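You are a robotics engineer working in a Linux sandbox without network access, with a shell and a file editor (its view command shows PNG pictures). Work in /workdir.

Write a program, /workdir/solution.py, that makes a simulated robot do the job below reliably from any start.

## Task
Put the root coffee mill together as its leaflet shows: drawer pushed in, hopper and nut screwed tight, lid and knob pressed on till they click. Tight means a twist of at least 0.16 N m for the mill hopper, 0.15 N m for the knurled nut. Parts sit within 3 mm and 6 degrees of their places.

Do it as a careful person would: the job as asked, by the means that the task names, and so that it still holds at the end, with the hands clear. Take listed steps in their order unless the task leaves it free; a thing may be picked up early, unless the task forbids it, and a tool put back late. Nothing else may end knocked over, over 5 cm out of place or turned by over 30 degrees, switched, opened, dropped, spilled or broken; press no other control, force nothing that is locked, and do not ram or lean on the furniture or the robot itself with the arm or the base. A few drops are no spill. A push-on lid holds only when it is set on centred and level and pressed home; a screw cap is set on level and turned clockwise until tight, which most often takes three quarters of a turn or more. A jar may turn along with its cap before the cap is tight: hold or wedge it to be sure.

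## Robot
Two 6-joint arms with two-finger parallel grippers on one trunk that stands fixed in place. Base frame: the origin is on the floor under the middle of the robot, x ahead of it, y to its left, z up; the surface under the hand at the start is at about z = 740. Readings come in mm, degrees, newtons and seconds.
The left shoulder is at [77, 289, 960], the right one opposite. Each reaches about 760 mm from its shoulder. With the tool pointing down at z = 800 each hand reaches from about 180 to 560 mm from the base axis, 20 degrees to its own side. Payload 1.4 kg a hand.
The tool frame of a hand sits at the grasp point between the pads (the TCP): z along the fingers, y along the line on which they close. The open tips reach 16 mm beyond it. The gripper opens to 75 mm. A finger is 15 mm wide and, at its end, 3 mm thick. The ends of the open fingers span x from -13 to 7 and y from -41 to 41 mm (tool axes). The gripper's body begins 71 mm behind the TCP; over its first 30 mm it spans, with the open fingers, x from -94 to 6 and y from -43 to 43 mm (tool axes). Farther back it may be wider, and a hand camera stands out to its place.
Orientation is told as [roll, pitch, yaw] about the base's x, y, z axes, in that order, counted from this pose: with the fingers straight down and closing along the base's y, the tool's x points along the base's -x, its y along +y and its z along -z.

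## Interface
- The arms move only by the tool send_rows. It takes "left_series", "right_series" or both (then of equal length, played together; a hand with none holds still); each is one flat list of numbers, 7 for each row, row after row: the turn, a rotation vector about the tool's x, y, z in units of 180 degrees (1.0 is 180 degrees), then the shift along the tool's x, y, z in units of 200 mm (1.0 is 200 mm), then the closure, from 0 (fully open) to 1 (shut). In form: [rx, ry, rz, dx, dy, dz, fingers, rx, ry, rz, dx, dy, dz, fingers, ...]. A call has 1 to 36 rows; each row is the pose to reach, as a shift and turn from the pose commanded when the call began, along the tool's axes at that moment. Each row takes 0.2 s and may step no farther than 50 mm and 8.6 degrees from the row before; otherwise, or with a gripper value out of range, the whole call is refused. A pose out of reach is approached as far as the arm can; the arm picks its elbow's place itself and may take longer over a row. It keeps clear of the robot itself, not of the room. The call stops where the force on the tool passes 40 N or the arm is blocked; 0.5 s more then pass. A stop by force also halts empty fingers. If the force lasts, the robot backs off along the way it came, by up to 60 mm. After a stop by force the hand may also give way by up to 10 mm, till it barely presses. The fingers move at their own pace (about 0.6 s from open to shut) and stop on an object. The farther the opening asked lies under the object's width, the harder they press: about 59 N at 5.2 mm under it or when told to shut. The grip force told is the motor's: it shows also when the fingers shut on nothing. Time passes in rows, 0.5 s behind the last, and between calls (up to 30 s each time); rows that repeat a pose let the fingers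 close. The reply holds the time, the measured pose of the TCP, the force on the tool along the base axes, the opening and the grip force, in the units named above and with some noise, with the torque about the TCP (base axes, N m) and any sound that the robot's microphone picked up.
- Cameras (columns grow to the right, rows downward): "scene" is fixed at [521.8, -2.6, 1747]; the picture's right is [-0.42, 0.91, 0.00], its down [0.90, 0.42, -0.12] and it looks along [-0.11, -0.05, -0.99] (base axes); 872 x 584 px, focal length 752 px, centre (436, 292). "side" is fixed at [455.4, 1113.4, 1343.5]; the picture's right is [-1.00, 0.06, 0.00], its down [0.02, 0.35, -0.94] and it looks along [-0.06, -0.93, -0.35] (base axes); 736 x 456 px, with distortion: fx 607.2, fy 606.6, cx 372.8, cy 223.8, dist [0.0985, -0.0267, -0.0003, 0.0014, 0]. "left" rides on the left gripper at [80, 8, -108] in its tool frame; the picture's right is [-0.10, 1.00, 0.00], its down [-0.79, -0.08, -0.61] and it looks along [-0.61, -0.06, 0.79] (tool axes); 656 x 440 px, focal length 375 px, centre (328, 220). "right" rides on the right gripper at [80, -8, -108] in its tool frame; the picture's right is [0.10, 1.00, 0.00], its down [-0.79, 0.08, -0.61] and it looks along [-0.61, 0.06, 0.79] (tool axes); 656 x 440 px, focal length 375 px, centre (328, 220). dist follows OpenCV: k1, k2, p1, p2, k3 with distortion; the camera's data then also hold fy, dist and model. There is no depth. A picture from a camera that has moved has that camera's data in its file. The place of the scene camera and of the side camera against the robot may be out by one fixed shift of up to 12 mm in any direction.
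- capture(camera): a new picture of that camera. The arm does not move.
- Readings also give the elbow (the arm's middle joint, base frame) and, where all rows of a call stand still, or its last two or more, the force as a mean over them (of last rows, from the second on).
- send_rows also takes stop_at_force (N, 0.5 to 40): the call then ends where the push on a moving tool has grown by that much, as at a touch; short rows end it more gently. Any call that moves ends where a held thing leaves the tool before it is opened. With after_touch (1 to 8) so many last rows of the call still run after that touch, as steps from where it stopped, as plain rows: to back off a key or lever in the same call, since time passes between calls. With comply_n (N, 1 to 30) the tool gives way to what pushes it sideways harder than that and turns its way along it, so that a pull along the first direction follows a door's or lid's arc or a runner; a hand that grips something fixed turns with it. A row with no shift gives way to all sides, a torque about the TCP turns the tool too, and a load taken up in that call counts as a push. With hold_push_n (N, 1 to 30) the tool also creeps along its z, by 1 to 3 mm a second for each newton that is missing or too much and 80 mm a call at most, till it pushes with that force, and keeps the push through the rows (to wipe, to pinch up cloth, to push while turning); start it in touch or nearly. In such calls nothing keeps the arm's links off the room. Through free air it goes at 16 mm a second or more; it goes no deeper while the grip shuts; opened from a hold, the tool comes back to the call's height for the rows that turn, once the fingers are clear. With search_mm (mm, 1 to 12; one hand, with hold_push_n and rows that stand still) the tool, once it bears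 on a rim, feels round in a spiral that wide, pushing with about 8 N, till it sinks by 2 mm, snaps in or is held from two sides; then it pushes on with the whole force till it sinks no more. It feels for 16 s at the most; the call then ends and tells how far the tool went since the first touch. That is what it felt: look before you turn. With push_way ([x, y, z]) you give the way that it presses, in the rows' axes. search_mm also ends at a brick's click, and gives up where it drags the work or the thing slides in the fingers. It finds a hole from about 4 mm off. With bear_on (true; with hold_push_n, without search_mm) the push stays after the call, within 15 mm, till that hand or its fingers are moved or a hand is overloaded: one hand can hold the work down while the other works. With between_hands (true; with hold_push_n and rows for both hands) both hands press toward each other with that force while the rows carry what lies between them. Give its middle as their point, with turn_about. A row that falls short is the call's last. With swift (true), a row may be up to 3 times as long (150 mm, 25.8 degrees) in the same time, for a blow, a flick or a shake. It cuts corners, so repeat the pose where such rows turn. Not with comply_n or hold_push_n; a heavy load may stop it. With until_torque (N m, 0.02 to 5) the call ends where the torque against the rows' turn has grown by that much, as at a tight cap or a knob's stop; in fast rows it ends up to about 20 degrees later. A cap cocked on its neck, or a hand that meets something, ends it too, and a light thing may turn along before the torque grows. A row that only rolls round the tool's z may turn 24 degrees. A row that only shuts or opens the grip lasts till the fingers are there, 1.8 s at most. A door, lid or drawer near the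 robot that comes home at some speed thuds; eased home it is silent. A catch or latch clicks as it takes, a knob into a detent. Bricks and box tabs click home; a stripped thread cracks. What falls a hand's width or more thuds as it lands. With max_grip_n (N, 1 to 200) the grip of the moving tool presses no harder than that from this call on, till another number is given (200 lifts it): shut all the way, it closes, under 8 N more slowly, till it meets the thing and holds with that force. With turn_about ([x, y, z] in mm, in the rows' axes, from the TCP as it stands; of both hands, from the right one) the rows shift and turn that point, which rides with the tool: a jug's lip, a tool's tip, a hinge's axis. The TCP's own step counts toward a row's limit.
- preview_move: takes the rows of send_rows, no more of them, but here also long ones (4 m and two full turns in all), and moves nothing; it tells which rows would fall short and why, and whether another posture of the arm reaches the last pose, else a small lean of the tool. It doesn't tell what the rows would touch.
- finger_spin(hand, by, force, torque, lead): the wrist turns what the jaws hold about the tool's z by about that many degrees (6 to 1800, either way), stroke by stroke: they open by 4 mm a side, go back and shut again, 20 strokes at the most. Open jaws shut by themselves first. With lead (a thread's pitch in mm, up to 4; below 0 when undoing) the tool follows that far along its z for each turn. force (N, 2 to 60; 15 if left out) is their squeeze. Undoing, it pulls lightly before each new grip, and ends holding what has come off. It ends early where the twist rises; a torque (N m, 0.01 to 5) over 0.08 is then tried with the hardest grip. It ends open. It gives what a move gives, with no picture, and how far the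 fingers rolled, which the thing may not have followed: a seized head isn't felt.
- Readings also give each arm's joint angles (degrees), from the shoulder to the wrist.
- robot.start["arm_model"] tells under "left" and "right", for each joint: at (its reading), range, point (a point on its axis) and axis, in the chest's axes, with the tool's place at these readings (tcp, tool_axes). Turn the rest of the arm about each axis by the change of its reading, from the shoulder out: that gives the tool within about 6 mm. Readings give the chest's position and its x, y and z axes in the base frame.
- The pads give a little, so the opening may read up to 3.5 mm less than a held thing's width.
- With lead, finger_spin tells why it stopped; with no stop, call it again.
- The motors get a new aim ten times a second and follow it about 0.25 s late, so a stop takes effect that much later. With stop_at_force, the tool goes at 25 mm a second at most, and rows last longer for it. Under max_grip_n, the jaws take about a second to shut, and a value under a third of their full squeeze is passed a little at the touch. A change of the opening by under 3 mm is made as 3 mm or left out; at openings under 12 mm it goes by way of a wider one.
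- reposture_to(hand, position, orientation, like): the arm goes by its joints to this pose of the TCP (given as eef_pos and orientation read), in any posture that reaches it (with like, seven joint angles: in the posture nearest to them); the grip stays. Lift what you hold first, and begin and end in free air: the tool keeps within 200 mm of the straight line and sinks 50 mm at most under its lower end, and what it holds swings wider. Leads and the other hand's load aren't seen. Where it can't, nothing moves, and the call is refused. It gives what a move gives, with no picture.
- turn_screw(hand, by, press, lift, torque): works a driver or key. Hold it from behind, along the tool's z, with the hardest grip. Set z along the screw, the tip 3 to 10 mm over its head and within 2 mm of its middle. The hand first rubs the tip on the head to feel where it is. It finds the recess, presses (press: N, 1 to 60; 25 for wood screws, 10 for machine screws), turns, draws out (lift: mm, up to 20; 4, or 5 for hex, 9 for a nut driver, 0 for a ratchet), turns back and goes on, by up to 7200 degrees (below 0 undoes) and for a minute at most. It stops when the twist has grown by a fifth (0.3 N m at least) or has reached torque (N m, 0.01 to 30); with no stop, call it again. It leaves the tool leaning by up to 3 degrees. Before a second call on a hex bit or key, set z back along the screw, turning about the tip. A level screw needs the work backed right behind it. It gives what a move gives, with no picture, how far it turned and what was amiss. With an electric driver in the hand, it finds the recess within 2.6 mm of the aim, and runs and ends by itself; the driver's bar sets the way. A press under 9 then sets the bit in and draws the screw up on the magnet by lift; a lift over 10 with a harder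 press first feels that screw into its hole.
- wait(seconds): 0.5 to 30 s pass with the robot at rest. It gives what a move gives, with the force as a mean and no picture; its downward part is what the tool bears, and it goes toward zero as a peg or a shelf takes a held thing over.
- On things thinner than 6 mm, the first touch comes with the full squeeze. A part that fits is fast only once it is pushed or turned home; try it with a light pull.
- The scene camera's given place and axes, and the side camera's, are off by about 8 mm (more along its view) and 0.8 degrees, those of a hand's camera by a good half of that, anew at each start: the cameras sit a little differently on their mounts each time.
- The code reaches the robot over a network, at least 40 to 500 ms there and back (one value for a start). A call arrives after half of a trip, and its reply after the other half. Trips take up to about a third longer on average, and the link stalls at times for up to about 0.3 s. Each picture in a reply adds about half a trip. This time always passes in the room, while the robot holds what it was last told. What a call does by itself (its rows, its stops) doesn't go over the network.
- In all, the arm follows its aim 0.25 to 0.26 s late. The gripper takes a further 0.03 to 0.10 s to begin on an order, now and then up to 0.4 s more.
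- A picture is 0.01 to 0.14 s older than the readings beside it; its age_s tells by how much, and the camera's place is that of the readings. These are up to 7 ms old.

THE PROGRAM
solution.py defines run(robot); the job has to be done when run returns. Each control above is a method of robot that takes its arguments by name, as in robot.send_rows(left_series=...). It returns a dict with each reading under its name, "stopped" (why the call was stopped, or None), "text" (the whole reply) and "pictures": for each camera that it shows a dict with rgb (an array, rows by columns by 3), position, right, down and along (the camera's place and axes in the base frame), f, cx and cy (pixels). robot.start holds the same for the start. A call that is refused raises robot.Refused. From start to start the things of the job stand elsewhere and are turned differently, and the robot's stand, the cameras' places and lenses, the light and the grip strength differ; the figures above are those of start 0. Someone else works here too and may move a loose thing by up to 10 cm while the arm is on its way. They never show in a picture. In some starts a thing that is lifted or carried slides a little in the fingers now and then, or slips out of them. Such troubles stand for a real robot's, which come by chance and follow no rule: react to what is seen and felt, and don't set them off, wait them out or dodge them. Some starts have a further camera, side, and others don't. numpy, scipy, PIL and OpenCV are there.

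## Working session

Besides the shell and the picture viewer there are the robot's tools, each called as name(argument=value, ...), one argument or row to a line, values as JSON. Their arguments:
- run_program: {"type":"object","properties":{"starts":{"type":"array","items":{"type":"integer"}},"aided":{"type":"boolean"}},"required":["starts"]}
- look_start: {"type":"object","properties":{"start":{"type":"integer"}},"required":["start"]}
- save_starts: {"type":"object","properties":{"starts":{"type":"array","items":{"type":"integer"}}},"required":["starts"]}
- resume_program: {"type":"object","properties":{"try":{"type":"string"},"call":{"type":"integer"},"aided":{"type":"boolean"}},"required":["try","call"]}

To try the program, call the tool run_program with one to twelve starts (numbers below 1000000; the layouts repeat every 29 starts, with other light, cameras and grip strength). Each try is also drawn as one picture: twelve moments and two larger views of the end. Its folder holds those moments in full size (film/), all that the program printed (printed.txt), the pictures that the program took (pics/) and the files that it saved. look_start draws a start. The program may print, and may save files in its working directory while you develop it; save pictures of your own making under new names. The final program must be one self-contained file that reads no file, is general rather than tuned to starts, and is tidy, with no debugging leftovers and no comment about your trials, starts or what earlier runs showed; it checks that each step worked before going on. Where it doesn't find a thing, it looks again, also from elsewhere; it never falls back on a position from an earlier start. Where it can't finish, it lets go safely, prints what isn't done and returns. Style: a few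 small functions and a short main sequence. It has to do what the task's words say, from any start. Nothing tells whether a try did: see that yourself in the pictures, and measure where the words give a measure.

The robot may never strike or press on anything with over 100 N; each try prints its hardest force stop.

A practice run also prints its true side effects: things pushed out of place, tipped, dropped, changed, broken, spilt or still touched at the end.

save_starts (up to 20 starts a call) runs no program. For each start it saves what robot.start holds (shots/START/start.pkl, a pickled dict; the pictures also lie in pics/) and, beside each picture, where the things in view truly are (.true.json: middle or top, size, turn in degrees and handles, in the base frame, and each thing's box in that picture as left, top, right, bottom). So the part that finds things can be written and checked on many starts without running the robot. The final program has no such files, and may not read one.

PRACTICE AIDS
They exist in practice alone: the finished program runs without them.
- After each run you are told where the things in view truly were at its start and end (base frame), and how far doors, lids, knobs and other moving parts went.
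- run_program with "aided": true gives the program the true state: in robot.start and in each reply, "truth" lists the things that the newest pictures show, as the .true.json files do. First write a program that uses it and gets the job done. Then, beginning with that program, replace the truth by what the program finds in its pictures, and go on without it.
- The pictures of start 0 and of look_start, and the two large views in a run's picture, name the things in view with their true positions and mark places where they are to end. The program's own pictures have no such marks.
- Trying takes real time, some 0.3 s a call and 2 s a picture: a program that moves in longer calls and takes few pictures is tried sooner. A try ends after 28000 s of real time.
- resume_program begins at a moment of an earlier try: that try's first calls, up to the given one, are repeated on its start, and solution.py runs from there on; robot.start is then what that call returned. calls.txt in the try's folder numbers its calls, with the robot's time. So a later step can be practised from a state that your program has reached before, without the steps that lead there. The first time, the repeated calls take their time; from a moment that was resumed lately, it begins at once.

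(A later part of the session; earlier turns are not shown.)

```bash
cd /workdir; cat src/5_bench.py src/6_plan.py
```

```text
# ---------------------------------------------------------------- what is where

PERIOD = {'drawer': 360, 'spindle': 90, 'crank': 360}
MILL_FROM_ABOVE = BODY[:1] + LUGS + BODY[1:]
SPINDLE_IN_BLOCK = BLOCK + [Round('steel', (30, 105), (5, 4))]
SURE = 0.45


def find_leaflet(view, mill):
    """The big bright sheet that leans back behind the mill."""
    light = cv2.GaussianBlur(np.log(view.rgb.mean(2) + 6), (0, 0), 1)
    bright = (light > np.median(light[view.colours()['table'] > 0.8]) + 0.35).astype(np.float32)
    bright = cv2.GaussianBlur(bright, (0, 0), 3) - 0.4
    sheet = np.array([(0, y, z) for y in range(-200, 201, 25) for z in range(10, 320, 30)])
    border = np.array([(0, y, -14) for y in range(-200, 201, 10)]
                      + [(0, y, z) for y in (-224, 224) for z in range(10, 320, 15)])
    best = mill @ shift(-200)
    for step, count in ((20, 12), (5, 3)):
        offsets = step * np.arange(-count, count + 1)
        x, y, yaw = (grid.ravel() for grid in np.meshgrid(offsets, offsets, step * np.arange(-4, 5) / 4))
        poses = best @ shift(x, y) @ spin('z', yaw)
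        inside, outside = (view.sample(bright, view.pixels(apply(poses @ LEAFLET_LEAN, points))).mean(1)
                           for points in (sheet, border))
        best = poses[np.argmax(inside - 0.5 * outside)]
    return best @ LEAFLET_LEAN


class Bench:
    """Poses of the mill, of its parts and of what stands around them."""

    def __init__(self, view):
        score, mill = search(view, MILL_FROM_ABOVE, (480, 0), 560, 180)[0]
        if score < 0.3:
            raise Trouble('the mill was not found')
        self.mill = mill if mill[:2, 0] @ mill[:2, 3] < 0 else mill @ spin('z', 180)
        self.leaflet = find_leaflet(view, self.mill)
        self.loose, self.fitted, self.block, self.overview = {}, {}, None, view

    def things(self, without=()):
        """(shape, pose) of everything that is known, by name."""
        things = {name: (SHAPES[name], pose) for name, pose in {**self.loose, **self.fitted}.items()}
        things.update(mill=(BODY + LUGS, self.mill), leaflet=(LEAFLET, self.leaflet), shelf=(SHELF, np.eye(4)))
        if self.block is not None:
            things['block'] = BLOCK, self.block
        return {name: thing for name, thing in things.items() if name not in without}

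    def assembly(self):
        """The mill with what is fitted to it so far."""
        return BODY + [Placed(SHAPES[name], inv(self.mill) @ pose) for name, pose in self.fitted.items()]

    def distances(self, points, without=()):
        """How far points are from each thing, up to 30 mm."""
        flat, result = points.reshape(-1, 3), {}
        for name, (shape, pose) in self.things(without).items():
            corners = apply(pose, corners_of(shape))
            near = np.flatnonzero(flat[:, 2] < corners[:, 2].max() + 30)
            near = near[((flat[near] > corners.min(0) - 30) & (flat[near] < corners.max(0) + 30)).all(1)]
            local, distance = apply(inv(pose), flat[near]), np.full(len(flat), 30.0)
            distance[near] = np.min([distance[near]] + [solid.distance(local) for solid in shape], 0)
            result[name] = distance.reshape(points.shape[:-1])
        return result

    def room(self, poses, hand, without=()):
        """Spare room between the hand at these TCP poses and each thing."""
        points, needed = hand
        points = apply(poses, points)
        distances = {**self.distances(points, without), 'table': np.where(needed > 1, points[..., 2] - TABLE, 30)}
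        return {name: (distance - needed).min(-1) for name, distance in distances.items()}

    def bare_spots(self):
        """Places on the table around the mill, each with the radius that is bare there."""
        steps = np.arange(-400, 401, 4.0)
        grid = np.dstack([*np.meshgrid(self.mill[0, 3] + steps, self.mill[1, 3] + steps), np.full((201, 201), TABLE)])
        table = self.overview.sample(self.overview.colours()['table'], self.overview.pixels(grid))
        bare = cv2.morphologyEx((table > 0.4).astype(np.uint8), cv2.MORPH_CLOSE, np.ones((3, 3)))
        radius = 4 * cv2.distanceTransform(np.pad(bare, 1), cv2.DIST_L2, 3)[1:-1, 1:-1]
        return grid[::6, ::6].reshape(-1, 3), radius[::6, ::6].ravel()

    def survey(self, view, names):
        """Looks for these loose parts; the likeliest finds claim their pixels first."""
        claimed = np.zeros_like(view.blind)
        for name, (shape, pose) in self.things([*names, 'shelf', 'leaflet']).items():
            if name != 'block' or 'spindle' not in names:
                paint(view, shape, pose, claimed)
        shapes = {name: SPINDLE_IN_BLOCK if name == 'spindle' else SHAPES[name] for name in names}
        finds = [(score, name, pose) for name, shape in shapes.items()
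                 for score, pose in search(view, shape, self.mill[:2, 3], 440, PERIOD.get(name, 0), claimed)]
        found = {}
        for score, name, pose in sorted(finds, key=lambda find: -find[0]):
            drawn = np.zeros_like(claimed)
            paint(view, shapes[name], pose, drawn)
            if score > SURE and name not in found and (claimed[drawn > 0] > 0).mean() < 0.4:
                found[name] = score
                claimed |= drawn
                self.put(name, pose)
        return found

    def put(self, name, pose):
        self.loose[name] = pose
        if name == 'spindle':
            self.block, self.loose[name] = pose, pose @ shift(z=2)


# ---------------------------------------------------------------- choosing grips and ways

HEADINGS = tuple(range(0, 360, 15))
# Leans of the hand as (pitch about its closing line, tilt of that line).
LEANS = np.array([(pitch, 0) for pitch in np.arange(-30, 61, 7.5)])
TIGHT_LEANS = np.array([(pitch, tilt) for pitch in np.arange(-35, 63, 2.5) for tilt in (-12, 0, 12)])


@dataclass(frozen=True)
class Hold:
    """Where the finger tips take a part: height over its base, width there, place along its x, usable headings."""
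    tip: float
    width: float
    x: float = 0.0
    headings: tuple = HEADINGS
    fits: bool = True    # whether the part can be fitted with this hold, or only moved

    @property
    def opening(self):
        return min(self.width + 14, 75)

    def tool(self, lean, heading):
        """TCP pose in the part's frame, the fingers leaning toward the heading."""
        pitch, tilt = np.moveaxis(lean, -1, 0)
        tip = self.tip + self.opening / 2 * abs(np.sin(np.radians(tilt)))
        corner = np.where(pitch < -10, -8.5, 6), 0, np.where(pitch < -10, 13.5, 16)
        ahead = np.where(pitch < -10, -3, 5 - pitch / 9)
        return (shift(self.x, 0, tip) @ spin('z', heading) @ spin('x', tilt) @ shift(-ahead) @ spin('y', -pitch)
                @ DOWN @ inv(shift(*corner)))


HOLDS = {'drawer': [Hold(10, 58, 28.7, (0, 180)), Hold(25.5, 6, 28.7, (90, 270)), Hold(18, 4, -47, (90, 270), False),
                    Hold(16, 50, -33, (0, 180), False)],
         'spindle': [Hold(55, 12)], 'burr': [Hold(7, 38)], 'hopper': [Hold(22, 58), Hold(35, 58, fits=False)],
         'lid': [Hold(10.5, 26)], 'spacer': [Hold(1.5, 22)], 'nut': [Hold(2, 25)], 'knob': [Hold(11, 24)],
         'crank': [Hold(1, 20, 0, (0, 180)), Hold(9.5, 6, 65.5, (90, 270), False)]}
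# Where each part is let go in the mill's frame, and from how far it comes in.
SEATS = {'drawer': (shift(48, 0, 13), (60, 0, 0)), 'spindle': (shift(z=64.2), (0, 0, 32)),
         'burr': (shift(z=82), (0, 0, 92)), 'hopper': (shift(z=80), (0, 0, 94)), 'lid': (shift(z=125), (0, 0, 49)),
         'spacer': (shift(z=143), (0, 0, 31)), 'crank': (upright(0, 0, 153, 90), (0, 0, 21)),
         'nut': (shift(z=161), (0, 0, 13)), 'knob': (shift(0, 65.5, 160), (0, 0, 24))}
TWIST = {'hopper': 0.16, 'nut': 0.15}
STROKE = 60
IN_THE_WAY, DETOUR = 8.0, 2.5


@dataclass
class Carry:
    """One way to take a part and put it down; blockers are the loose parts that are in its way."""
    cost: float = np.inf
    name: str = ''
    arm: Arm = None
    hold: Hold = None
    lean: np.ndarray = None
    heading: float = 0.0
    goal: np.ndarray = None
    blockers: list = field(default_factory=list)

    @property
    def tool(self):
        return self.hold.tool(self.lean, self.heading)


def cheapest(carries):
    return min(carries, key=lambda carry: carry.cost, default=Carry())


def raised(arm, pose, heights):
    """Joint angles with a pose lifted by these heights, drawn in where the arm is too short."""
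    outward = pose[:2, 3] - SHOULDER[arm.side][:2]
    pull = -np.outer(outward / norm(outward), np.arange(0, 300, 3))
    q = arm.joints_for(shift(*pull, np.array(heights)[:, None]) @ pose)
    elbow = np.clip(arm.joints_for(pose)[2] - 0.1, JOINT_LOW[2], 30)
    return np.clip(q[np.arange(len(q)), (q[..., 2] >= elbow).argmax(1)], JOINT_LOW, JOINT_HIGH)


class Planner:
    """Rates grips and ways by the arms' reach and the room around the hand."""

    def __init__(self, bench, arms):
        self.bench, self.arms = bench, arms

    def rate_poses(self, tools, gap, way, without):
        """Cost of TCP poses and of a straight way from them, and their blockers, for each arm."""
        poses = np.array([shift(*share * np.array(way)) @ tools for share in (0, 0.5, 1)])
        costs, blockers = [], []
        for arm in self.arms:
            q = arm.joints_for(poses)
            reach = room_to_limits(q).min(0)
            cost = (q[0, ..., 4] / 70) ** 2 + (q[0, ..., 5] / 110) ** 2 + 4 * np.maximum(1 - reach / 28, 0) ** 2
            cost[reach < 3] = np.inf
            blockers.append({})
            for thing, found in self.bench.room(poses[:, reach >= 3], hand_points(gap, arm.mount), without).items():
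                room = np.full(cost.shape, 30.0)
                room[reach >= 3] = found.min(0)
                cramped = 2 * np.maximum(1 - room / 8, 0) ** 2
                if thing in self.bench.loose and thing != 'spindle':
                    blockers[-1][thing] = room < 0
                    cost += np.where(room < 0, IN_THE_WAY, cramped)
                else:
                    cost += np.where(room < -3, np.inf, cramped * (thing not in self.bench.fitted or room < 0))
            costs.append(cost)
        return np.array(costs), blockers

    def rate(self, name, hold, leans, pose, way):
        """Ratings for holding a part at a pose, by arm, lean and heading."""
        tools = pose @ hold.tool(leans[:, None], np.array(hold.headings))
        costs, blockers = self.rate_poses(tools, hold.opening, way, [name])
        return costs + (abs(leans) @ (1 / 30, 1 / 5) + (leans[:, 0] < 0))[:, None], blockers

    def rate_on_table(self, name, hold, leans, pose):
        return self.rate(name, hold, leans, pose, (0, 0, 22 if name == 'spindle' else 3))

    def seat(self, name):
        return self.bench.mill @ SEATS[name][0]

    def rate_at_seat(self, name):
        """Ratings at the seat for the holds that can fit the part; a steep hand sees the seat best."""
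        goal, way = self.seat(name), self.bench.mill[:3, :3] @ SEATS[name][1]
        ratings = {hold: self.rate(name, hold, LEANS, goal, way) for hold in HOLDS[name] if hold.fits}
        turns = range(STROKE // 15 + 1 if name in TWIST else 1)
        return {hold: (np.mean([np.roll(cost, turn, -1) for turn in turns], 0) + abs(LEANS[:, :1]) / 30, blockers)
                for hold, (cost, blockers) in ratings.items()}

    def join(self, name, hold, leans, taking, putting, goal):
        """The cheapest carry; a part may arrive turned by any of its symmetries."""
        turn = np.subtract.outer(hold.headings, hold.headings)
        cost = taking[0][..., :, None] + putting[0][..., None, :] + np.where(turn % PERIOD.get(name, 15), np.inf, 0)
        arm, lean, take, put = np.unravel_index(cost.argmin(), cost.shape)
        blockers = [thing for found, heading in ((taking[1][arm], take), (putting[1][arm], put))
                    for thing in found if found[thing][lean, heading]]
        return Carry(cost.min(), name, self.arms[arm], hold, leans[lean], hold.headings[take],
                     goal @ spin('z', -turn[take, put]), blockers)

    def direct(self, name, pose, seating):
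        takings = {hold: self.rate_on_table(name, hold, LEANS, pose) for hold in seating}
        return cheapest(self.join(name, hold, LEANS, takings[hold], seating[hold], self.seat(name)) for hold in seating)

    def free_spots(self, name, keep_free):
        """Poses on bare table for a part, the handiest first."""
        bench, corners = self.bench, corners_of(SHAPES[name])
        middle = (corners[:, 0].min() + corners[:, 0].max()) / 2
        size = norm(corners[:, :2] - (middle, 0), axis=1).max()
        spots, bare = bench.bare_spots()
        room = np.min(list(bench.distances(spots[:, None] + circle(size, 5, count=8)[:, :3], [name]).values()), (0, 2))
        free = norm(spots[:, None, :2] - keep_free[:, :2], axis=2).min(1, initial=1e3)
        spots = spots[(bare > size + 10) & (room > 18) & (free > size + 15)]
        reach = np.min([norm(spots[:, :2] - SHOULDER[arm.side][:2], axis=1) for arm in self.arms], 0)
        order = np.argsort(abs(reach - 380) + 0.5 * norm(spots - bench.loose[name][:3, 3], axis=1))
        yaws = np.arange(0, 360, 30) if name in PERIOD else np.zeros(1)
        return [upright(*spot, yaw=yaws) @ shift(-middle) for spot in spots[order[::len(order) // 50 + 1]]]

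    def aside(self, name, seating, keep_free):
        """The best carry to a bare spot, counting the later way from there to the seat."""
        takings = []
        for hold in HOLDS[name]:
            cost = self.rate_on_table(name, hold, TIGHT_LEANS, self.bench.loose[name])[0].min((0, 2))
            leans = TIGHT_LEANS[[i for i in np.argsort(cost)[:12] if cost[i] < np.inf]]
            if len(leans):
                takings.append((hold, leans, self.rate_on_table(name, hold, leans, self.bench.loose[name])))
        best = Carry()
        for count, poses in enumerate(self.free_spots(name, keep_free) if takings else ()):
            for pose in poses:
                later = min(self.direct(name, pose, seating).cost, 30) + DETOUR
                for hold, leans, taking in takings if later < best.cost else ():
                    carry = self.join(name, hold, leans, taking, self.rate_on_table(name, hold, leans, pose), pose)
                    carry.cost += later
                    best = cheapest([best, carry])
            if count > 10 and best.cost < count:
                break
        return best

    def next_carry(self, name):
        """What to move next so that a part gets to its seat: the part itself, or what is in its way."""
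        bench, keep_free = self.bench, np.zeros((0, 3))
        seating = self.rate_at_seat(name)
        carry = self.direct(name, bench.loose[name], seating)
        if name == 'drawer':
            keep_free = apply(bench.mill, [(x, y, 12) for x in range(55, 170, 10) for y in range(-30, 31, 10)])
            carry.blockers += [thing for thing, room in bench.distances(keep_free, [name, 'spindle']).items()
                               if thing in bench.loose and room.min() < 8]
        if name != 'spindle' and carry.cost > min(cost.min() for cost, _ in seating.values()) + 4:
            carry = cheapest([carry, self.aside(name, seating, keep_free)])
        waiting = [name]
        while carry.cost < np.inf and set(carry.blockers) - set(waiting):
            hand = hand_points(carry.hold.opening, carry.arm.mount)[0]
            points = np.vstack([apply(pose @ carry.tool, hand) for pose in (bench.loose[carry.name], carry.goal)])
            keep_free = np.vstack([keep_free, points[points[:, 2] < TABLE + 60]])
            waiting.append(min(set(carry.blockers) - set(waiting)))
            carry = self.aside(waiting[-1], self.rate_at_seat(waiting[-1]), keep_free)
        if carry.cost == np.inf:
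            raise Trouble(f'there is no way to take the {waiting[-1]}')
        return carry

    def route(self, arm, goal, load, without=()):
        """Joint path up, across and down to a pose, as low as leaves room; load are the held part's points."""
        points, needed = hand_points(arm.gap, arm.mount)
        hand = np.vstack([points, load]), np.r_[needed, np.ones(len(load))]
        ends, best = (arm.pose, goal), (-np.inf, None)
        for level in max(end[2, 3] for end in ends) + np.arange(0, 281, 20):
            up, down = (raised(arm, end, np.linspace(0, level - end[2, 3], 6)) for end in ends)
            path = np.vstack([up[1:-1], np.linspace(up[-1], down[-1], 30), down[-2::-1]])
            poses = arm.pose_at(np.vstack([arm.q, path]))
            room = np.min([*self.bench.room(poses, hand, without).values(),
                           apply(poses, hand[0])[..., 2].min(1) - TABLE - 30], 0)
            gone = np.r_[0, np.cumsum(step_sizes(poses) @ (1, 2))]
            wanted = np.minimum(np.minimum(room[0] + 0.12 * gone, room[-1] + 0.12 * (gone[-1] - gone)), 18)
            best = max(best, ((room - wanted).min(), path), key=lambda option: option[0])
            if best[0] > -2:
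                break
        return best[1]

    def viewpoint(self, arm, target, distance, without=()):
        """The steepest pose from which the hand camera has a free view of a point."""
        heading = bearing(target - SHOULDER[arm.side])
        turn, pitch, far = (grid.ravel() for grid in np.meshgrid(range(-60, 61, 15), range(-20, 60, 5), (1, 1.3, 1.6)))
        poses = spin('z', heading + turn) @ spin('y', -pitch) @ DOWN
        aimed = apply(poses @ arm.mount, far[:, None, None] * distance * np.array([0, -0.2, 1]))[:, 0]
        poses = shift(*(target - aimed).T) @ poses
        room = np.min(list(self.bench.room(poses, hand_points(75, arm.mount)).values()), 0)
        good = (room > 22) & (room_to_limits(arm.joints_for(poses)) > 5) & (poses[:, 2, 3] > TABLE + 70)
        around = target + circle(15, 0, count=8)[:, :3]
        covered = [hidden(around, eye, self.bench.things(without).values()).mean()
                   for eye in (poses[good] @ arm.mount)[:, :3, 3]]
        if not covered:
            raise Trouble(f'the {arm.side} hand cannot look there')
        return poses[good][np.argmin((abs(pitch) / 30 + abs(turn) / 60 + 2 * far)[good] + 8 * np.array(covered))]
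```

```bash
cd /workdir; cat src/7_hands.py src/8_job.py; cat dev/build.sh dev/log.py
```

```text
# ---------------------------------------------------------------- taking and carrying

PARK = {'left': np.array([75.0, -10, 95, 80, 0, 0]), 'right': np.array([-75.0, -10, 95, 80, 0, 0])}
FIXED = spread(0.05, 0.05, 0.05, 0.05, 0.05, 0.05)
FIRM_GRIP, SLID_GRIP = spread(1, 0.5, 1, 0.4, 1.3, 0.4), spread(3, 0.7, 3, 1, 5, 1.5)


def on_table(name, place, turn):
    """Freedom of a part that stands on the table."""
    return spread(place, place, 0.2, 0.1, 0.1, turn if name in PERIOD else 0.01)


class Hands:
    """Both arms at the bench; one works while the other is parked."""

    def __init__(self, robot):
        self.robot, self.arms = robot, [Arm(robot, side) for side in SHOULDER]
        for arm in self.arms:
            arm.calibrate_camera()
            arm.follow([raised(arm, arm.pose, [1070 - arm.pose[2, 3]])[0], PARK[arm.side]], speed=40)
        self.held = self.hold = self.gripped = self.in_hand = self.origin = None
        self.bench = Bench(self.overview())
        self.planner = Planner(self.bench, self.arms)
        self.bench.survey(self.bench.overview, list(SHAPES))
        for arm in self.arms:
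            self.align(arm)

    def overview(self):
        return View(self.robot.capture(camera='scene')['pictures']['scene'])

    def survey(self):
        """Finds the loose parts anew with the scene camera."""
        self.park()
        self.bench.overview = self.overview()
        self.bench.survey(self.bench.overview, [name for name in SHAPES if name not in self.bench.fitted])

    def travel(self, goal):
        load = apply(self.in_hand, corners_of(SHAPES[self.held])) if self.held else np.zeros((0, 3))
        self.arm.follow(self.planner.route(self.arm, goal, load))

    def park(self):
        if abs(self.arm.q - PARK[self.arm.side]).max() > 8:
            self.travel(self.arm.pose_at(PARK[self.arm.side]))

    def use(self, arm):
        if arm is not self.arm:
            self.park()
        self.arm = arm

    def align(self, arm):
        """Lets an arm learn its errors from views of the mill."""
        bench = self.bench
        self.use(arm)
        for distance in (300, 200):
            self.travel(self.planner.viewpoint(arm, bench.mill[:3, 3] + (0, 0, 60), distance, ['mill']))
            view = arm.look()
            guess = search(view, MILL_FROM_ABOVE, bench.mill[:2, 3], 90, 180)[0][1]
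            guess = guess @ spin('z', -90 * round(yaw_of(inv(bench.mill) @ guess) / 90))
            if not self.see_mill(view, guess):
                raise Trouble(f'the {arm.side} camera does not see the mill')

    def in_view(self, without):
        """What may hide things from the camera."""
        held = [(SHAPES[self.held], self.arm.pose @ self.in_hand)] if self.held else []
        return held + list(self.bench.things([*without, 'shelf', 'leaflet']).values())

    def see_mill(self, view, guess=None):
        bench = self.bench
        others = self.in_view(['mill', *bench.fitted])
        return self.arm.observe(view, bench.assembly(), bench.mill, FIXED, others, guess) is not None

    def see_part(self, name, radius):
        """Measures where a loose part stands, seeking it first within the radius."""
        arm, bench, view = self.arm, self.bench, self.arm.look()
        self.see_mill(view)
        shape, pose = SHAPES[name], bench.loose[name]
        if name == 'spindle':
            shape, pose = BLOCK + [Placed(shape, shift(z=2))], bench.block
        if radius:
            found = search(view, SPINDLE_IN_BLOCK if name == 'spindle' else shape, pose[:2, 3], radius, PERIOD.get(name, 0))
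            if not found or found[0][0] < 0.3:
                raise Trouble(f'the {name} is not where it was')
            turn = wrap(yaw_of(found[0][1]) - yaw_of(pose), PERIOD[name]) if name in PERIOD else 0
            pose = upright(*found[0][1][:2, 3], yaw=yaw_of(pose) + turn)
        others = self.in_view([name, 'block'])
        if not radius and len(edges_in_view(view, shape, pose, others)) < 40:
            return
        pose = arm.observe(view, shape, pose, on_table(name, 3, 3), others)
        if pose is None:
            raise Trouble(f'the {name} is not where it was')
        bench.put(name, upright(*pose[:2, 3], yaw=yaw_of(pose)))

    def fit_held(self, view, in_hand, slack):
        """Fits the held part; slack is how it may have moved, in tool axes."""
        follow = to_vector(inv(in_hand) @ np.array([from_vector(step) for step in np.eye(6)]) @ in_hand).T
        follow[5] *= self.held in PERIOD
        doubt = follow @ slack @ follow.T + FIXED
        return fit(view, SHAPES[self.held], self.arm.pose @ in_hand, doubt, self.in_view([])[1:])

    def see_held(self, view):
        """Measures how the part sits in the fingers, where it may have slid or tipped."""
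        found, slid = (self.fit_held(view, self.gripped, slack) for slack in (FIRM_GRIP, SLID_GRIP))
        if max(found.support, slid.support) < 0.45:
            drops = np.arange(3, corners_of(SHAPES[self.held])[:, 2].max() - self.hold.tip, 6)
            guesses = [shift(z=10) @ spin('y', tip) @ shift(z=-10) @ self.gripped @ shift(z=-drop)
                       for drop in drops for tip in (-10, 0, 10)]
            slid = max([slid] + [self.fit_held(view, guess, SLID_GRIP) for guess in guesses], key=lambda f: f.support)
        if slid.support > max(found.support + 0.06, 0.36):
            found, self.gripped = slid, inv(self.arm.pose) @ slid.pose
        if found.support < 0.3:
            raise Trouble(f'the {self.held} has shifted in the fingers')
        self.in_hand = inv(self.arm.pose) @ found.pose

    def inspect(self, name):
        """Looks at a loose part from near; tells how far it is from where it was thought to be."""
        place = self.bench.loose[name][:3, 3]
        self.travel(self.planner.viewpoint(self.arm, place + (0, 0, 12), 190, [name]))
        self.see_part(name, 40)
        return norm(self.bench.loose[name][:3, 3] - place)

    def take(self, carry):
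        arm, bench, name = self.arm, self.bench, carry.name
        arm.set_gap(carry.hold.opening)
        above = corners_of(SHAPES[name])[:, 2].max() - carry.hold.tip + 10
        self.travel(shift(z=np.clip(above, 20, 30)) @ bench.loose[name] @ carry.tool)
        self.see_part(name, 0)
        grip = bench.loose[name] @ carry.tool
        arm.move(grip)
        self.see_part(name, 0)
        arm.settle(bench.loose[name] @ carry.tool, within=(1.5, 1.2, 1.5), tries=3)
        self.in_hand = self.gripped = inv(arm.pose) @ bench.loose[name]
        arm.set_gap(0)
        if abs(arm.gap - carry.hold.width + 1.5) > 3.5:
            raise Trouble(f'the fingers missed the {name}')
        self.held, self.hold = name, carry.hold
        self.origin = bench.loose.pop(name)
        for _ in range(3):
            missing = self.origin[2, 3] + 25 - (arm.pose @ self.in_hand)[2, 3]
            if missing > 7:
                arm.move(shift(z=missing) @ arm.pose)
                self.see_held(arm.look())

    def carry_to(self, goal):
        self.travel(goal @ inv(self.in_hand))

    def line_up(self, goal, within=(0.6, 2.0, 1.0)):
        """Brings the held part to a pose at the mill, by sight."""
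        arm = self.arm
        for _ in range(3):
            view = arm.look()
            self.see_mill(view)
            self.see_held(view)
            before = arm.q
            arm.settle(goal, self.in_hand, within)
            if arm.q is before:
                break

    def release(self):
        """Opens the fingers and tells where the part was left."""
        pose = self.arm.pose @ self.in_hand
        self.arm.relax()
        self.arm.set_gap(self.hold.opening)
        self.held = None
        return pose

    def put_down(self, goal):
        name, arm = self.held, self.arm
        self.carry_to(shift(z=20) @ goal)
        arm.move(shift(z=-2) @ goal, self.in_hand, free=False)
        pose = self.release()
        self.bench.put(name, upright(*pose[:2, 3], yaw=yaw_of(pose)))
        arm.move(shift(z=25) @ arm.pose)

    def recover(self):
        """Puts back what is still held, withdraws and looks anew."""
        arm = self.arm
        if self.held and arm.gap > 2:
            arm.move(shift(z=30) @ arm.pose)
            if self.held == 'spindle':
                return
            self.put_down(self.origin)
        else:
            self.held = None
            arm.set_gap(min(arm.gap + 14, 75))
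            arm.move(shift(z=30) @ arm.pose)
        self.survey()


# ---------------------------------------------------------------- the steps of the job

UP = np.array([0, 0, 1.0])


def fetch(hands, name):
    """Takes a part and brings it before its seat; returns the pose it is to have there."""
    for _ in range(10):
        if hands.held:
            hands.carry_to(shift(*hands.bench.mill[:3, :3] @ SEATS[name][1]) @ hands.goal)
            return hands.goal
        carry = hands.planner.next_carry(name)
        dbg('CARRY', carry.name, carry.arm.side, carry.lean, carry.heading, round(carry.cost, 1), HOLDS[carry.name].index(carry.hold), carry.goal[:3, 3])
        hands.use(carry.arm)
        if hands.inspect(carry.name) > 12:
            continue
        hands.take(carry)
        hands.goal, hands.nominal = carry.goal, carry.tool
        if carry.goal[2, 3] < TABLE + 5:
            hands.put_down(carry.goal)
    raise Trouble(f'the way for the {name} could not be cleared')
#!/bin/bash
# usage: build.sh [extra files appended]
cd /workdir; cat src/[1-9]*.py > dev/sol.py; cp dev/sol.py solution.py
for f in "$@"; do cat $f >> solution.py; done
python3 -c "import ast;ast.parse(open('/workdir/solution.py').read())"


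import pickle as _pk, time as _time, os as _os
np.set_printoptions(precision=1, suppress=True, linewidth=170)
_DBG = open('dbg.txt', 'w'); _N = [0]; _ROBOT = []
def dbg(*a):
    print(f'[{_ROBOT[0].n}]', *a, file=_DBG, flush=True)
class _Log:
    def __init__(s, robot):
        s._r = robot; s.start = robot.start; s.Refused = robot.Refused; s.n = 0; s.t = 0; s.wall = {}; s.t0 = _time.time()
        s._f = open('log.pkl', 'wb'); s._put('start', {}, robot.start); _ROBOT.append(s)
    def _put(s, name, kw, out):
        o = dict(out); s.last = out
        o['pictures'] = {c: {k: (v if k != 'rgb' else cv2.imencode('.png', np.ascontiguousarray(v[..., ::-1]))[1].tobytes()) for k, v in p.items()} for c, p in out.get('pictures', {}).items()}
        _pk.dump((name, kw, o), s._f); s._f.flush()
    def __getattr__(s, name):
        fn = getattr(s._r, name)
        def call(**kw):
            t0 = _time.time(); out = fn(**kw); s.wall[name] = s.wall.get(name, 0) + _time.time() - t0; s.n += 1; s._put(name, kw, out); s.t = out.get('t', s.t)
            extra = {k: v for k, v in out.items() if k not in ('text', 't', 'pictures', 'truth') and not k.startswith(('left', 'right', 'chest')) and v is not None}
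            opts = {k: np.round(v, 2).tolist() for k, v in kw.items() if not k.endswith('_series') and k != 'camera' and not isinstance(v, str)}
            if name != 'capture' and (extra or opts): dbg(name, opts, extra)
            return out
        return call
_QUIET = []; _fit = fit; _FITS = open('fits.pkl', 'wb')
def fit(view, shape, guess, doubt, others=()):
    f = _fit(view, shape, guess, doubt, others)
    if _QUIET: _QUIET.append((view, shape, guess, doubt, others, f)); return f
    return _note(view, shape, guess, doubt, others, f)
def _note(view, shape, guess, doubt, others, f):
    name = next((n for n, s in SHAPES.items() if s is shape), 'fingers' if isinstance(shape, np.ndarray) else 'mill' if shape[0] is BODY[0] else 'other')
    px = [view.pixels(apply(p, e[:, :3])) if len(e) else np.zeros((0, 2)) for p in (guess, f.pose) for e in [edges_in_view(view, shape, p, others)]]
    _pk.dump(dict(n=_ROBOT[0].n, name=name, px=px, support=f.support, count=f.count, view=view.pose, guess=guess, pose=f.pose, doubt=doubt, certainty=f.certainty, others=[([(type(s).__name__, vars(s)) for s in sh if not isinstance(s, Placed)], p) for sh, p in others], placed=[(next(n for n in SHAPES if SHAPES[n] is s.shape), s.pose) for s in shape if isinstance(s, Placed)]), _FITS); _FITS.flush()
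    if f.count and not _QUIET: dbg(f'  fit {name} s={f.support:.2f} n={f.count} d={difference(f.pose, guess)}')
    return f
_held = Hands.see_held
def _sh(self, view):
    _QUIET.append(0); before = self.gripped
    try: return _held(self, view)
    finally:
        Q = _QUIET[1:]; _QUIET.clear()
        slid = max(Q[1:] or Q, key=lambda q: q[-1].support)
        _note(*(Q[0] if self.gripped is before else slid))
        if self.gripped is not before or slid[-1].support > Q[0][-1].support + 0.03: dbg('  SLID' if self.gripped is not before else '  (wide)', f'{Q[0][-1].support:.2f} {slid[-1].support:.2f}', difference(slid[-1].pose, Q[0][2]))
Hands.see_held = _sh
def _trace(cls, name):
    fn = getattr(cls, name)
    def traced(self, *a, **k):
        dbg(f't={_ROBOT[0].t:.0f}', name, *[x for x in a if isinstance(x, (str, int, float))])
        return fn(self, *a, **k)
    setattr(cls, name, traced)
_follow = Arm.follow
def _f(self, path, *a, **k):
    q0 = self.q; _follow(self, path, *a, **k)
    dbg('  follow', self.side[0], int(abs(path[-1] - q0).max()), 'miss', spin('z', -self.q[0])[:3, :3] @ difference(self.pose, self.pose_at(path[-1]))[:3], '' if k.get('free', a[1] if len(a) > 1 else True) else 'contact')
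Arm.follow = _f
for _n in TRACE: _trace(*_n)
_run = run
def run(robot):
    return _run(_Log(robot))
def save(h, tag):
    b = dict(vars(h.bench)); ov = b.pop('overview')
    d = dict(arms=[{k: v for k, v in vars(a).items() if k not in ('robot', 'reply')} for a in h.arms], bench=b, ov=(ov.rgb.astype(np.uint8), ov.focal, ov.centre, ov.pose),
             hands={k: v for k, v in vars(h).items() if k not in ('robot', 'arms', 'arm', 'bench', 'planner', 'hold', 'carry')}, arm=h.arms.index(h.arm), hold=HOLDS[h.held].index(h.hold) if h.held else None, n=_ROBOT[0].n)
    _pk.dump(d, open(f'ck_{tag}.pkl', 'wb')); dbg('CHECKPOINT', tag, {k: round(v) for k, v in _ROBOT[0].wall.items()}, 'cpu', round(_time.process_time()), 'all', round(_time.time() - _ROBOT[0].t0))
def load(robot, folder, tag):
    d = _pk.load(open(f'/workdir/runs/{folder}/ck_{tag}.pkl', 'rb')); h = Hands.__new__(Hands); vars(h).update(d['hands']); h.robot = robot; h.arms = []
    for s in d['arms']:
        a = Arm.__new__(Arm); vars(a).update(s); a.robot = robot; a.reply = robot.start; h.arms.append(a)
    h.bench = Bench.__new__(Bench); vars(h.bench).update(d['bench']); rgb, f, c, pose = d['ov']
    h.bench.overview = View(dict(rgb=rgb, f=f, cx=c[0] + .5, cy=c[1] + .5), pose); h.planner = Planner(h.bench, h.arms); h.arm = h.arms[d['arm']]
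    h.hold = HOLDS[h.held][d['hold']] if h.held else None
    return h
```

```bash
cd /workdir; cat /tmp/e0.py /tmp/e1.py /tmp/e2.py /tmp/e3.py; cat dev/ov.py dev/refine.py dev/tplan.py dev/rd.py dev/tq.sh; cat /tmp/t1.py /tmp/t2.py; ls runs; ls runs/021_start29
```

```text
TRACE=[(Hands,n) for n in ('take','line_up','release','put_down','survey')]
def where(h,tag=''):
    p=inv(h.bench.mill)@h.arm.pose@h.in_hand; dbg('   AT',tag,p[:3,3],to_vector(inv(spin('z',yaw_of(p)))@p)[3:5],f'yaw {yaw_of(p):.1f}','gap',h.arm.gap,'F',h.arm.force,'lag',h.arm.command-h.arm.droop-h.arm.q)
def seen(h,tag=''):
    v=h.arm.look(); h.see_mill(v); h.see_held(v); where(h,tag)
get=fetch
def attempt(h,fn):
    for _ in range(4):
        try: r=fn(h); save(h,fn.__name__); return r
        except Trouble as e: dbg('TROUBLE',e); print(fn.__name__,e); h.recover()
    raise Trouble('gave up')
def squeeze(h,forces):
    arm=h.arm; base=arm.command
    for F in forces:
        arm.play(np.linspace(arm.command,base+arm.preload(-F*UP,h.in_hand),5)[1:]); where(h,F)
    arm.play(np.linspace(arm.command,base,8)); seen(h)
def leave(h,name):
    arm=h.arm; h.bench.fitted[name]=h.release(); arm.move(shift(z=40)@arm.pose); h.see_mill(arm.look())
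def drawer(h):
    b=h.bench; goal=get(h,'drawer'); arm=h.arm; out=b.mill[:3,0]
    h.line_up(shift(*51*out)@goal,(0.6,1.0,0.8)); where(h)
    arm.move(shift(*35*out)@goal,h.in_hand,speed=3,free=False); seen(h)
    arm.move(shift(z=-1.5)@goal,h.in_hand,speed=5,free=False); seen(h)
    b.fitted['drawer']=h.release(); arm.move(shift(*10*out)@shift(z=30)@arm.pose)
    tip=shift(-8,0,13); T=b.mill@shift(50.5,0,30)@spin('z',180)@spin('y',-np.array([45,52,60.]))@DOWN@inv(tip)
    c,_=h.planner.rate_poses(T,30,45*out,['drawer']); dbg(c); i,k=np.unravel_index(c.argmin(),c.shape); arm=h.arms[i]; T=T[k]
    h.use(arm); arm.set_gap(30); h.travel(shift(*45*out)@T); h.see_mill(arm.look())
    arm.move(shift(*-2*out)@T,speed=4,free=False); dbg('tip',(inv(b.mill)@arm.pose@tip)[:3,3],arm.force,arm.command-arm.droop-arm.q); arm.look()
    base=arm.command
    for F in (3,6,10):
        arm.play(np.linspace(arm.command,base+arm.preload(-F*out,tip),5)[1:]); dbg(F,'tip',(inv(b.mill)@arm.pose@tip)[:3,3],arm.force,arm.command-arm.droop-arm.q)
    arm.play(np.linspace(arm.command,base,5)); arm.move(shift(*35*out)@T); del b.fitted['drawer']
    v=arm.look(); p=arm.observe(v,SHAPES['drawer'],b.mill@shift(19,0,11.2),spread(3,.5,.5,.1,.1,.5),[(BODY,b.mill)]); dbg((inv(b.mill)@p)[:3,3])
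    b.fitted['drawer']=b.mill@shift(19,0,11.2)

def spindle(h):
    goal=get(h,'spindle'); arm=h.arm
    h.line_up(shift(z=18)@goal); where(h)
    arm.move(shift(z=-5)@goal,h.in_hand,speed=3,free=False); seen(h)
    leave(h,'spindle'); h.bench.fitted['spindle']=goal
def over(h,name,high,depth,within=(0.7,2,1)):
    goal=get(h,name); arm=h.arm; top=174-(goal[2,3]-TABLE)
    if top>high+12: h.line_up(shift(z=top)@goal,within if name in('lid','spacer') else (2,3,1.5)); arm.move(shift(z=high+2)@goal,h.in_hand,speed=5,free=name not in('lid','spacer'))
    if name in('lid','spacer') : seen(h)
    else: h.line_up(shift(z=high)@goal,within); where(h)
    arm.move(shift(z=-depth)@goal,h.in_hand,speed=2,free=False); seen(h); return goal
def burr(h):
    goal=over(h,'burr',10,3); leave(h,'burr'); h.bench.fitted['burr']=shift(z=-2)@goal; h.arm.move(shift(z=50)@h.arm.pose)
def about(h,ang):
    return h.bench.mill@spin('z',ang)@inv(h.bench.mill)
def tq(h,tag):
    a=h.arm; T=np.array(a.reply[a.side+'_ft_torque']); dbg('   TQ',tag,'T',T*100,'F',a.force,'lag',a.command-a.droop-a.q,'gap',a.gap); return T[2]
def screw(h,name,goal,grip,stop=0.55):
    arm=h.arm; total=0; tool=h.nominal; hold=h.hold
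    for k in range(24):
        T0=shift(z=-3)@goal@inv(h.in_hand) if k==0 else shift(z=-2)@arm.pose
        for a in range(0,STROKE,10):
            A=-np.linspace(a,a+10,6)[1:]
            arm.play(arm.joints_for(about(h,A)@T0)+arm.droop); total+=10
            t=tq(h,total)
            if t>stop: break
        arm.relax(); arm.set_gap(hold.opening); h.held=None
        if t<=stop: arm.move(shift(z=2)@goal@tool,speed=20)
        v=arm.look(); h.see_mill(v); p=arm.observe(v,SHAPES[name],shift(z=2)@goal,spread(.3,.3,3,.3,.3,.01),h.in_view([name]))
        dbg('CAP',None if p is None else (inv(h.bench.mill)@p)[:3,3])
        if t>stop: break
        arm.set_gap(0,max_grip_n=grip)
    arm.set_gap(hold.opening,max_grip_n=200); h.bench.fitted[name]=goal; arm.move(shift(z=50)@arm.pose); h.see_mill(arm.look())
def hopper(h):
    goal=over(h,'hopper',13,0,(1,2,1)); save(h,'hopper_on'); screw(h,'hopper',goal,20)
def press(h,name,goal):
    arm=h.arm; base=arm.command; save(h,name+'_on')
    for F in (4,8,12,16,20,24,28):
        arm.play(np.linspace(arm.command,base+arm.preload(-F*UP,h.in_hand),5)[1:]); where(h,F)
        if 'click' in arm.reply['text']: dbg(arm.reply['text']); break
    arm.play(np.linspace(arm.command,base,8)); seen(h); leave(h,name); h.bench.fitted[name]=goal
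def lid(h):
    press(h,'lid',over(h,'lid',10,2))
def spacer(h):
    goal=over(h,'spacer',12,3); leave(h,'spacer'); h.bench.fitted['spacer']=goal
def crank(h):
    goal=over(h,'crank',19,4,(0.5,2,1)); save(h,'crank_on'); squeeze(h,(3,)); leave(h,'crank'); h.bench.fitted['crank']=goal
def nut(h):
    goal=over(h,'nut',11,0,(0.5,2,1)); save(h,'nut_on'); screw(h,'nut',goal,40)
def knob(h):
    press(h,'knob',over(h,'knob',22,2,(0.5,2,1)))
def run(robot):
    h=Hands(robot); save(h,'init')
    for f in (drawer,spindle,burr,hopper,lid,spacer,crank,nut,knob): attempt(h,f)
    h.park(); h.overview()
TRACE=[]
def run(robot):
    arms=[Arm(robot,s) for s in SHOULDER]; out=[]
    for arm in arms:
        arm.follow([raised(arm, arm.pose, [1070 - arm.pose[2, 3]])[0], PARK[arm.side]], speed=40)
    for arm in arms:
        sg=1 if arm.side=='left' else -1
        for reach,pitch in ((300,10),(450,25),(580,50)):
            T=shift(*SHOULDER[arm.side][:2],1075)@spin('z',sg*15)@shift(reach)@spin('y',-pitch)@DOWN
            q=arm.joints_for(T); arm.follow([q],speed=40); c=arm.command; lag=[]
            D=np.array([1.5,3,-3,3,3,3])
            for s in (1,-1,1,-1):
                arm.play(np.linspace(arm.command,c+s*D,6)[1:]); lag.append((arm.command-arm.q)*np.sign(D))
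            lag=np.array(lag); f=(lag[2]-lag[1])/2; f2=(lag[2]-lag[3])/2
            out.append((arm.side,reach,q,lag))
            dbg(arm.side,reach,'f',np.round(f*100).astype(int),np.round(f2*100).astype(int),'nominal',np.round(100*abs(arm.tremor(13)[0])/1.3).astype(int),'droop',np.round(50*(lag[2]+lag[3])*np.sign(D)).astype(int))
        arm.follow([PARK[arm.side]],speed=40)
"""ov.py RUN n1 n2 .. | all | name : overlays of the fits; -z zoom crops"""
import sys,pickle,glob,cv2,numpy as np; sys.path.insert(0,'/workdir/dev'); import rd
def fits(p):
    f=open(p+'/fits.pkl','rb'); F=[]
    while True:
        try: F.append(pickle.load(f))
        except EOFError: return F
if __name__=='__main__':
    a=sys.argv[1:]; opt={x[1]:x[2:] for x in a if x[0]=='-'}; a=[x for x in a if x[0]!='-']
    p=sorted(glob.glob(f'/workdir/runs/{a[0]}*'))[0]; L=rd.load(p,False); F=fits(p); ims=[]
    ns=[]
    for x in a[1:]:
        if x.isdigit(): ns.append(int(x))
        elif ':' in x: lo,hi=map(int,x.split(':')); ns+=[n for n in range(lo,min(hi+1,len(L))) if L[n][2]['pictures']]
        else: ns+=sorted({f['n'] for f in F if x in('all',f['name'])})
    z=float(opt.get('z') or 1)
    for n in ns:
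        im=cv2.imdecode(np.frombuffer(list(L[n][2]['pictures'].values())[0]['rgb'],np.uint8),1); h,w=im.shape[:2]
        cx,cy=map(int,opt['c'].split(',')) if 'c' in opt else (w/2,h/2)
        W,H=(int(opt['w']),int(opt['w'])) if 'w' in opt else (656,440)
        M=np.array([[z,0,W/2-z*cx],[0,z,H/2-z*cy]]); im=cv2.warpAffine(im,M,(W,H),flags=cv2.INTER_CUBIC); k=0
        for f in F:
            if f['n']==n and f['count'] and 'n' not in opt:
                for px,col in list(zip(f['px'],((255,128,0),(0,255,0) if f['name']=='mill' else (255,0,255))))[0 if 'g' in opt else 1:]:
                    for u in px*z+M[:,2]:
                        if 0<=u[0]<W-1 and 0<=u[1]<H-1: im[int(round(u[1])),int(round(u[0]))]=col
                k+=1; cv2.putText(im,f"{f['name']} {f['support']:.2f}",(3,14+14*k),0,0.45,(0,255,255),1)
        cv2.putText(im,str(n),(3,14),0,0.5,(255,255,255),1); ims.append(im)
    rd.sheet(ims,int(opt.get('k') or min(len(ims),3)),scale=float(opt.get('s') or 1),bgr=True)
"""refine(make, params, free, runs, name): Gauss-Newton on shape parameters over logged views"""
import sys,glob,types,pickle; sys.path.insert(0,'/workdir/dev')
from sol import *; import sol,rd,ov
def views(runs,name,least=0.3,only=None,keep=False):
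    out=[]
    for run in runs:
        for p in sorted(glob.glob(f'/workdir/runs/{run}*')):
            L=rd.load(p,False); F=ov.fits(p); mounts={}
            for ck in glob.glob(p+'/ck_*.pkl')[:1]: mounts={a['side']:a['mount'] for a in pickle.load(open(ck,'rb'))['arms']}
            for f in F:
                side=L[f['n']][1].get('camera')
                if f['name']=='fingers': mounts[side]=inv(f['pose'])@f['view']
                if f['name']!=name or f['support']<least or f['count']<40 or (only and not only(f)): continue
                pic=dict(L[f['n']][2]['pictures'][side]); pic['rgb']=cv2.imdecode(np.frombuffer(pic['rgb'],np.uint8),1)[...,::-1]
                gap=[o[side+'_finger_gap'] for _,_,o in L[:f['n']] if side+'_finger_gap' in o][-1]
                v=HandView(pic,mounts[side],gap); v.pose=f['view']
                v.contrast(np.zeros((1,1,2)),np.ones((1,2))); v.rgb=v.rgb if keep else None; f['run']=p
                out.append([v,f['pose'],[([getattr(sol,c)(**k) for c,k in o[0]],o[1]) for o in f['others'] if o[0]!=0],f])
    return out
def refine(make,P,free,V,prior=spread(2,2,2,1,1,1),widths=(4,3,3,2,2,2)):
    P=dict(P); P0=dict(P)
    for width in widths:
        H=np.eye(len(free))*0.5; g=-0.5*np.array([P[k]-P0[k] for k in free]); keep=[]; S=[]
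        for item in V:
            v,pose,others,f=item; eye=v.pose[:3,3]; le=apply(inv(pose),[eye])[0]; sh=make(P,f); E=outline(sh,le); pts=apply(pose,E[:,:3])
            m=v.sees(pts)&~hidden(pts,eye,[(sh,pose)]+others)
            if m.sum()<15: continue
            px,nr,fol=project_edges(v,E[m],pose); d,w=nearest_edges(v,px,nr,width); A=np.einsum('ni,nik->nk',nr,fol); B=[]
            for k in free:
                for eps in (1e-3,-1e-3):
                    E2=outline(make({**P,k:P[k]+eps},f),le)
                    if len(E2)==len(E): break
                B.append(((v.pixels(apply(pose,E2[m,:3]))-px)*nr).sum(1)/eps if len(E2)==len(E) else 0*d)
            B=np.array(B).T; B[abs(B)>20]=0; Wa=A*w[:,None]; Haa=A.T@Wa+inv(prior); Hab=Wa.T@B; ga=Wa.T@d+inv(prior)@to_vector(inv(pose)@f['pose'])
            H+=B.T@(B*w[:,None])-Hab.T@np.linalg.solve(Haa,Hab); g+=B.T@(w*d)-Hab.T@np.linalg.solve(Haa,ga); keep.append((item,Haa,Hab,ga)); S.append(w.mean())
        dp=np.linalg.solve(H,g)
        for k,x in zip(free,dp): P[k]+=x
        for item,Haa,Hab,ga in keep: item[1]=item[1]@from_vector(np.linalg.solve(Haa,ga-Hab@dp))
    print(len(keep),'views support %.3f'%np.mean(S),' '.join(f'{k}={P[k]:.2f}({s:.2f})' for k,s in zip(free,np.sqrt(np.diag(inv(H))))))
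    return P
import sys,json,time; sys.path.insert(0,'/workdir/dev')
from sol import *; import rd,pickle,types
f=lambda c:f'{c.arm.side[0]}{c.lean[0]:.0f}'+(f'/{c.lean[1]:.0f}' if c.lean[1] else '')+f':{c.cost:.1f}'+''.join('#'+x[:3] for x in c.blockers) if np.isfinite(c.cost) else 'X'
for s in map(int,sys.argv[1:]):
    st=pickle.load(open(f'/workdir/shots/{s}/start.pkl','rb')); t0=time.time()
    try: mill,leaf,T,vp=pickle.load(open(f'/workdir/shots/{s}/bench.pkl','rb'))
    except: continue
    b=Bench.__new__(Bench); b.mill,b.leaflet,b.loose,b.fitted,b.block,b.overview=mill,leaf,{},{},None,View(st['pictures']['scene'],vp)
    for n in T: b.put(n,T[n])
    r=types.SimpleNamespace(start=st); P=Planner(b,[Arm(r,'left'),Arm(r,'right')]); out=f'{s:2d}'
    for n in SHAPES:
        goal=mill@SEATS[n][0]; se=P.rate_at_seat(n,goal); c=P.direct(n,b.loose[n],goal,se); o=f'|{n[:3]} '+f(c)
        if n=='drawer' and c.hold: o+=f'h{HOLDS[n].index(c.hold)}'
        lo=min(x[0].min() for x in se.values())
        if lo==np.inf: o+='SEAT'
        elif c.cost>lo+4 and n!='spindle':
            a=P.aside(n,goal,se,np.zeros((0,3))); o+='>'+f(a)
            if a.cost<c.cost: o+=f'h{HOLDS[n].index(a.hold)}>'+f(P.direct(n,a.goal,goal,se))
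        if n=='drawer' or c.cost>5: out+=o
        del b.loose[n]; b.fitted[n]=goal@shift(-30) if n=='drawer' else goal@shift(z=-9) if n=='burr' else goal
    print(out,f'{time.time()-t0:.0f}s',flush=True)
import pickle,cv2,numpy as np,glob
np.set_printoptions(precision=2,suppress=True,linewidth=170)
def load(run,img=True):
    p=glob.glob(f'/workdir/runs/{run:03d}_*')[0] if isinstance(run,int) else run
    f=open(p+'/log.pkl','rb'); L=[]
    while True:
        try: n,kw,o=pickle.load(f)
        except EOFError: break
        for c,pc in o.get('pictures',{}).items():
            if img: pc['rgb']=np.ascontiguousarray(cv2.imdecode(np.frombuffer(pc['rgb'],np.uint8),1)[...,::-1])
        L.append((n,kw,o))
    return L
def sheet(ims,cols,path='/tmp/a.png',scale=1,bgr=False):
    h=max(i.shape[0] for i in ims); w=max(i.shape[1] for i in ims)
    rows=(len(ims)+cols-1)//cols; S=np.zeros((h*rows,w*cols,3),np.uint8)
    for k,i in enumerate(ims): S[k//cols*h:k//cols*h+i.shape[0],k%cols*w:k%cols*w+i.shape[1]]=i
    if scale!=1: S=cv2.resize(S,None,fx=scale,fy=scale,interpolation=cv2.INTER_AREA if scale<1 else cv2.INTER_CUBIC)
    cv2.imwrite(path,S if bgr else S[...,::-1])
#!/bin/bash
awk "/CHECKPOINT $2_on/,/CHECKPOINT $2 /" runs/$1/dbg.txt | python3 -c "
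import sys,re
for l in sys.stdin:
    if ' TQ ' in l: print(re.search(r'T \[(.*?)\]',l).group(1).split()[-1].rstrip('.'),end=' ')
    elif 'CAP' in l or 'sound' in l: print(l.strip())
"
import sys; sys.path.insert(0,'/workdir/dev')
from sol import *; import refine,ov,glob,rd
def make(P,f):
    return [Round('steel',(0,P['z0']),(4,4),'b'),Round('steel',(P['z0'],P['z1']),(P['r0'],P['r1']),'bt'),Round('steel',(P['z1'],P['z2']),(P['r2'],P['r2']),'bt'),
            Box('steel',(-P['w'],P['w']),(-P['w'],P['w']),(P['z2'],P['z3'])),Round('steel',(P['z6'],P['z4']),(P['r3'],P['r3']),'b'),Round('steel',(P['z4'],P['z5']),(P['r3'],P['r4']),'t')]
P=dict(z0=16.4,z1=34,r0=12.3,r1=7.3,r2=6,z2=89.2,w=3.55,z3=95,r3=2.9,z4=102,z5=103.5,r4=2.0,z6=96.5)
V=refine.views(['010','014','015','016','017','019'],'other',0.5,keep=True); print(len(V))
mk=lambda P,f:BLOCK+[Placed(make(P,f),shift(z=2))]
P=refine.refine(mk,P,list(P),V)
ims=[]
for v,pose,others,f in V:
    c=v.pixels(apply(pose,[(0,0,60)]))[0].astype(int); x0,y0=c[0]-40,max(c[1]-120,0)
    im=cv2.resize(v.rgb[y0:y0+260,x0:x0+80].astype(np.uint8),None,fx=4,fy=4,interpolation=cv2.INTER_CUBIC)
    for u in (v.pixels(apply(pose,edges_in_view(v,mk(P,f),pose,others)[:,:3]))-(x0,y0))*4+1.5: cv2.circle(im,tuple(np.round(u).astype(int)),1,(255,0,255),-1)
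    ims.append(im)
rd.sheet(ims[1:6],5)
import sys; sys.path.insert(0,'/workdir/dev')
from sol import *; import refine,ov,glob,rd
np.set_printoptions(precision=1)
V=refine.views(['010','016','017','019'],'spindle',0.0,keep=True); ims=[]
for v,pose,others,f in V:
    tool=v.pose@inv(v.mount); g=inv(tool)@f['guess']; shape=SHAPES['spindle']
    follow=to_vector(inv(g)@np.array([from_vector(s) for s in np.eye(6)])@g).T
    firm,loose=(follow@s@follow.T+FIXED for s in (FIRM_GRIP,SLID_GRIP))
    a=fit(v,shape,f['guess'],firm,others); S=[fit(v,shape,shift(z=-d)@f['guess'],loose,others) for d in np.arange(2,47,6)]; b=max(S,key=lambda x:x.support)
    print(f['run'][-10:-7],f['n'],'%.2f'%f['support'],'%.2f'%a.support,a.count,difference(a.pose,f['guess']),np.round([100*x.support for x in S]).astype(int),difference(b.pose,f['guess']))
    im=cv2.resize(v.rgb[:330,250:410].astype(np.uint8),None,fx=2,fy=2,interpolation=cv2.INTER_CUBIC)
    for u in (v.pixels(apply(b.pose,edges_in_view(v,shape,b.pose,others)[:,:3]))-(250,0))*2+.5: cv2.circle(im,tuple(np.round(u).astype(int)),1,(255,0,255),-1)
    ims.append(im)
rd.sheet(ims[::2][:10],5)
003_start0
004_start0
005_start0
006_start0
007_start0
008_start1
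008_start12
008_start2
009_start0
010_start0
011_start0
012_start0
013_start0
013_start29
013_start58
014_start0
015_start0
016_start0
017_start0
018_start0
019_start0
020_start0
021_start29
021_start3
021_start4
022_start0
022_start3
022_start32
022_start4
022_start5
022_start6
calls.txt
ck_burr.pkl
ck_crank.pkl
ck_crank_on.pkl
ck_drawer.pkl
ck_hopper.pkl
ck_hopper_on.pkl
ck_init.pkl
ck_knob.pkl
ck_knob_on.pkl
ck_lid.pkl
ck_lid_on.pkl
ck_nut.pkl
ck_nut_on.pkl
ck_spacer.pkl
ck_spindle.pkl
dbg.txt
film
film.png
fits.pkl
log.pkl
pics
printed.txt
solution.py
```

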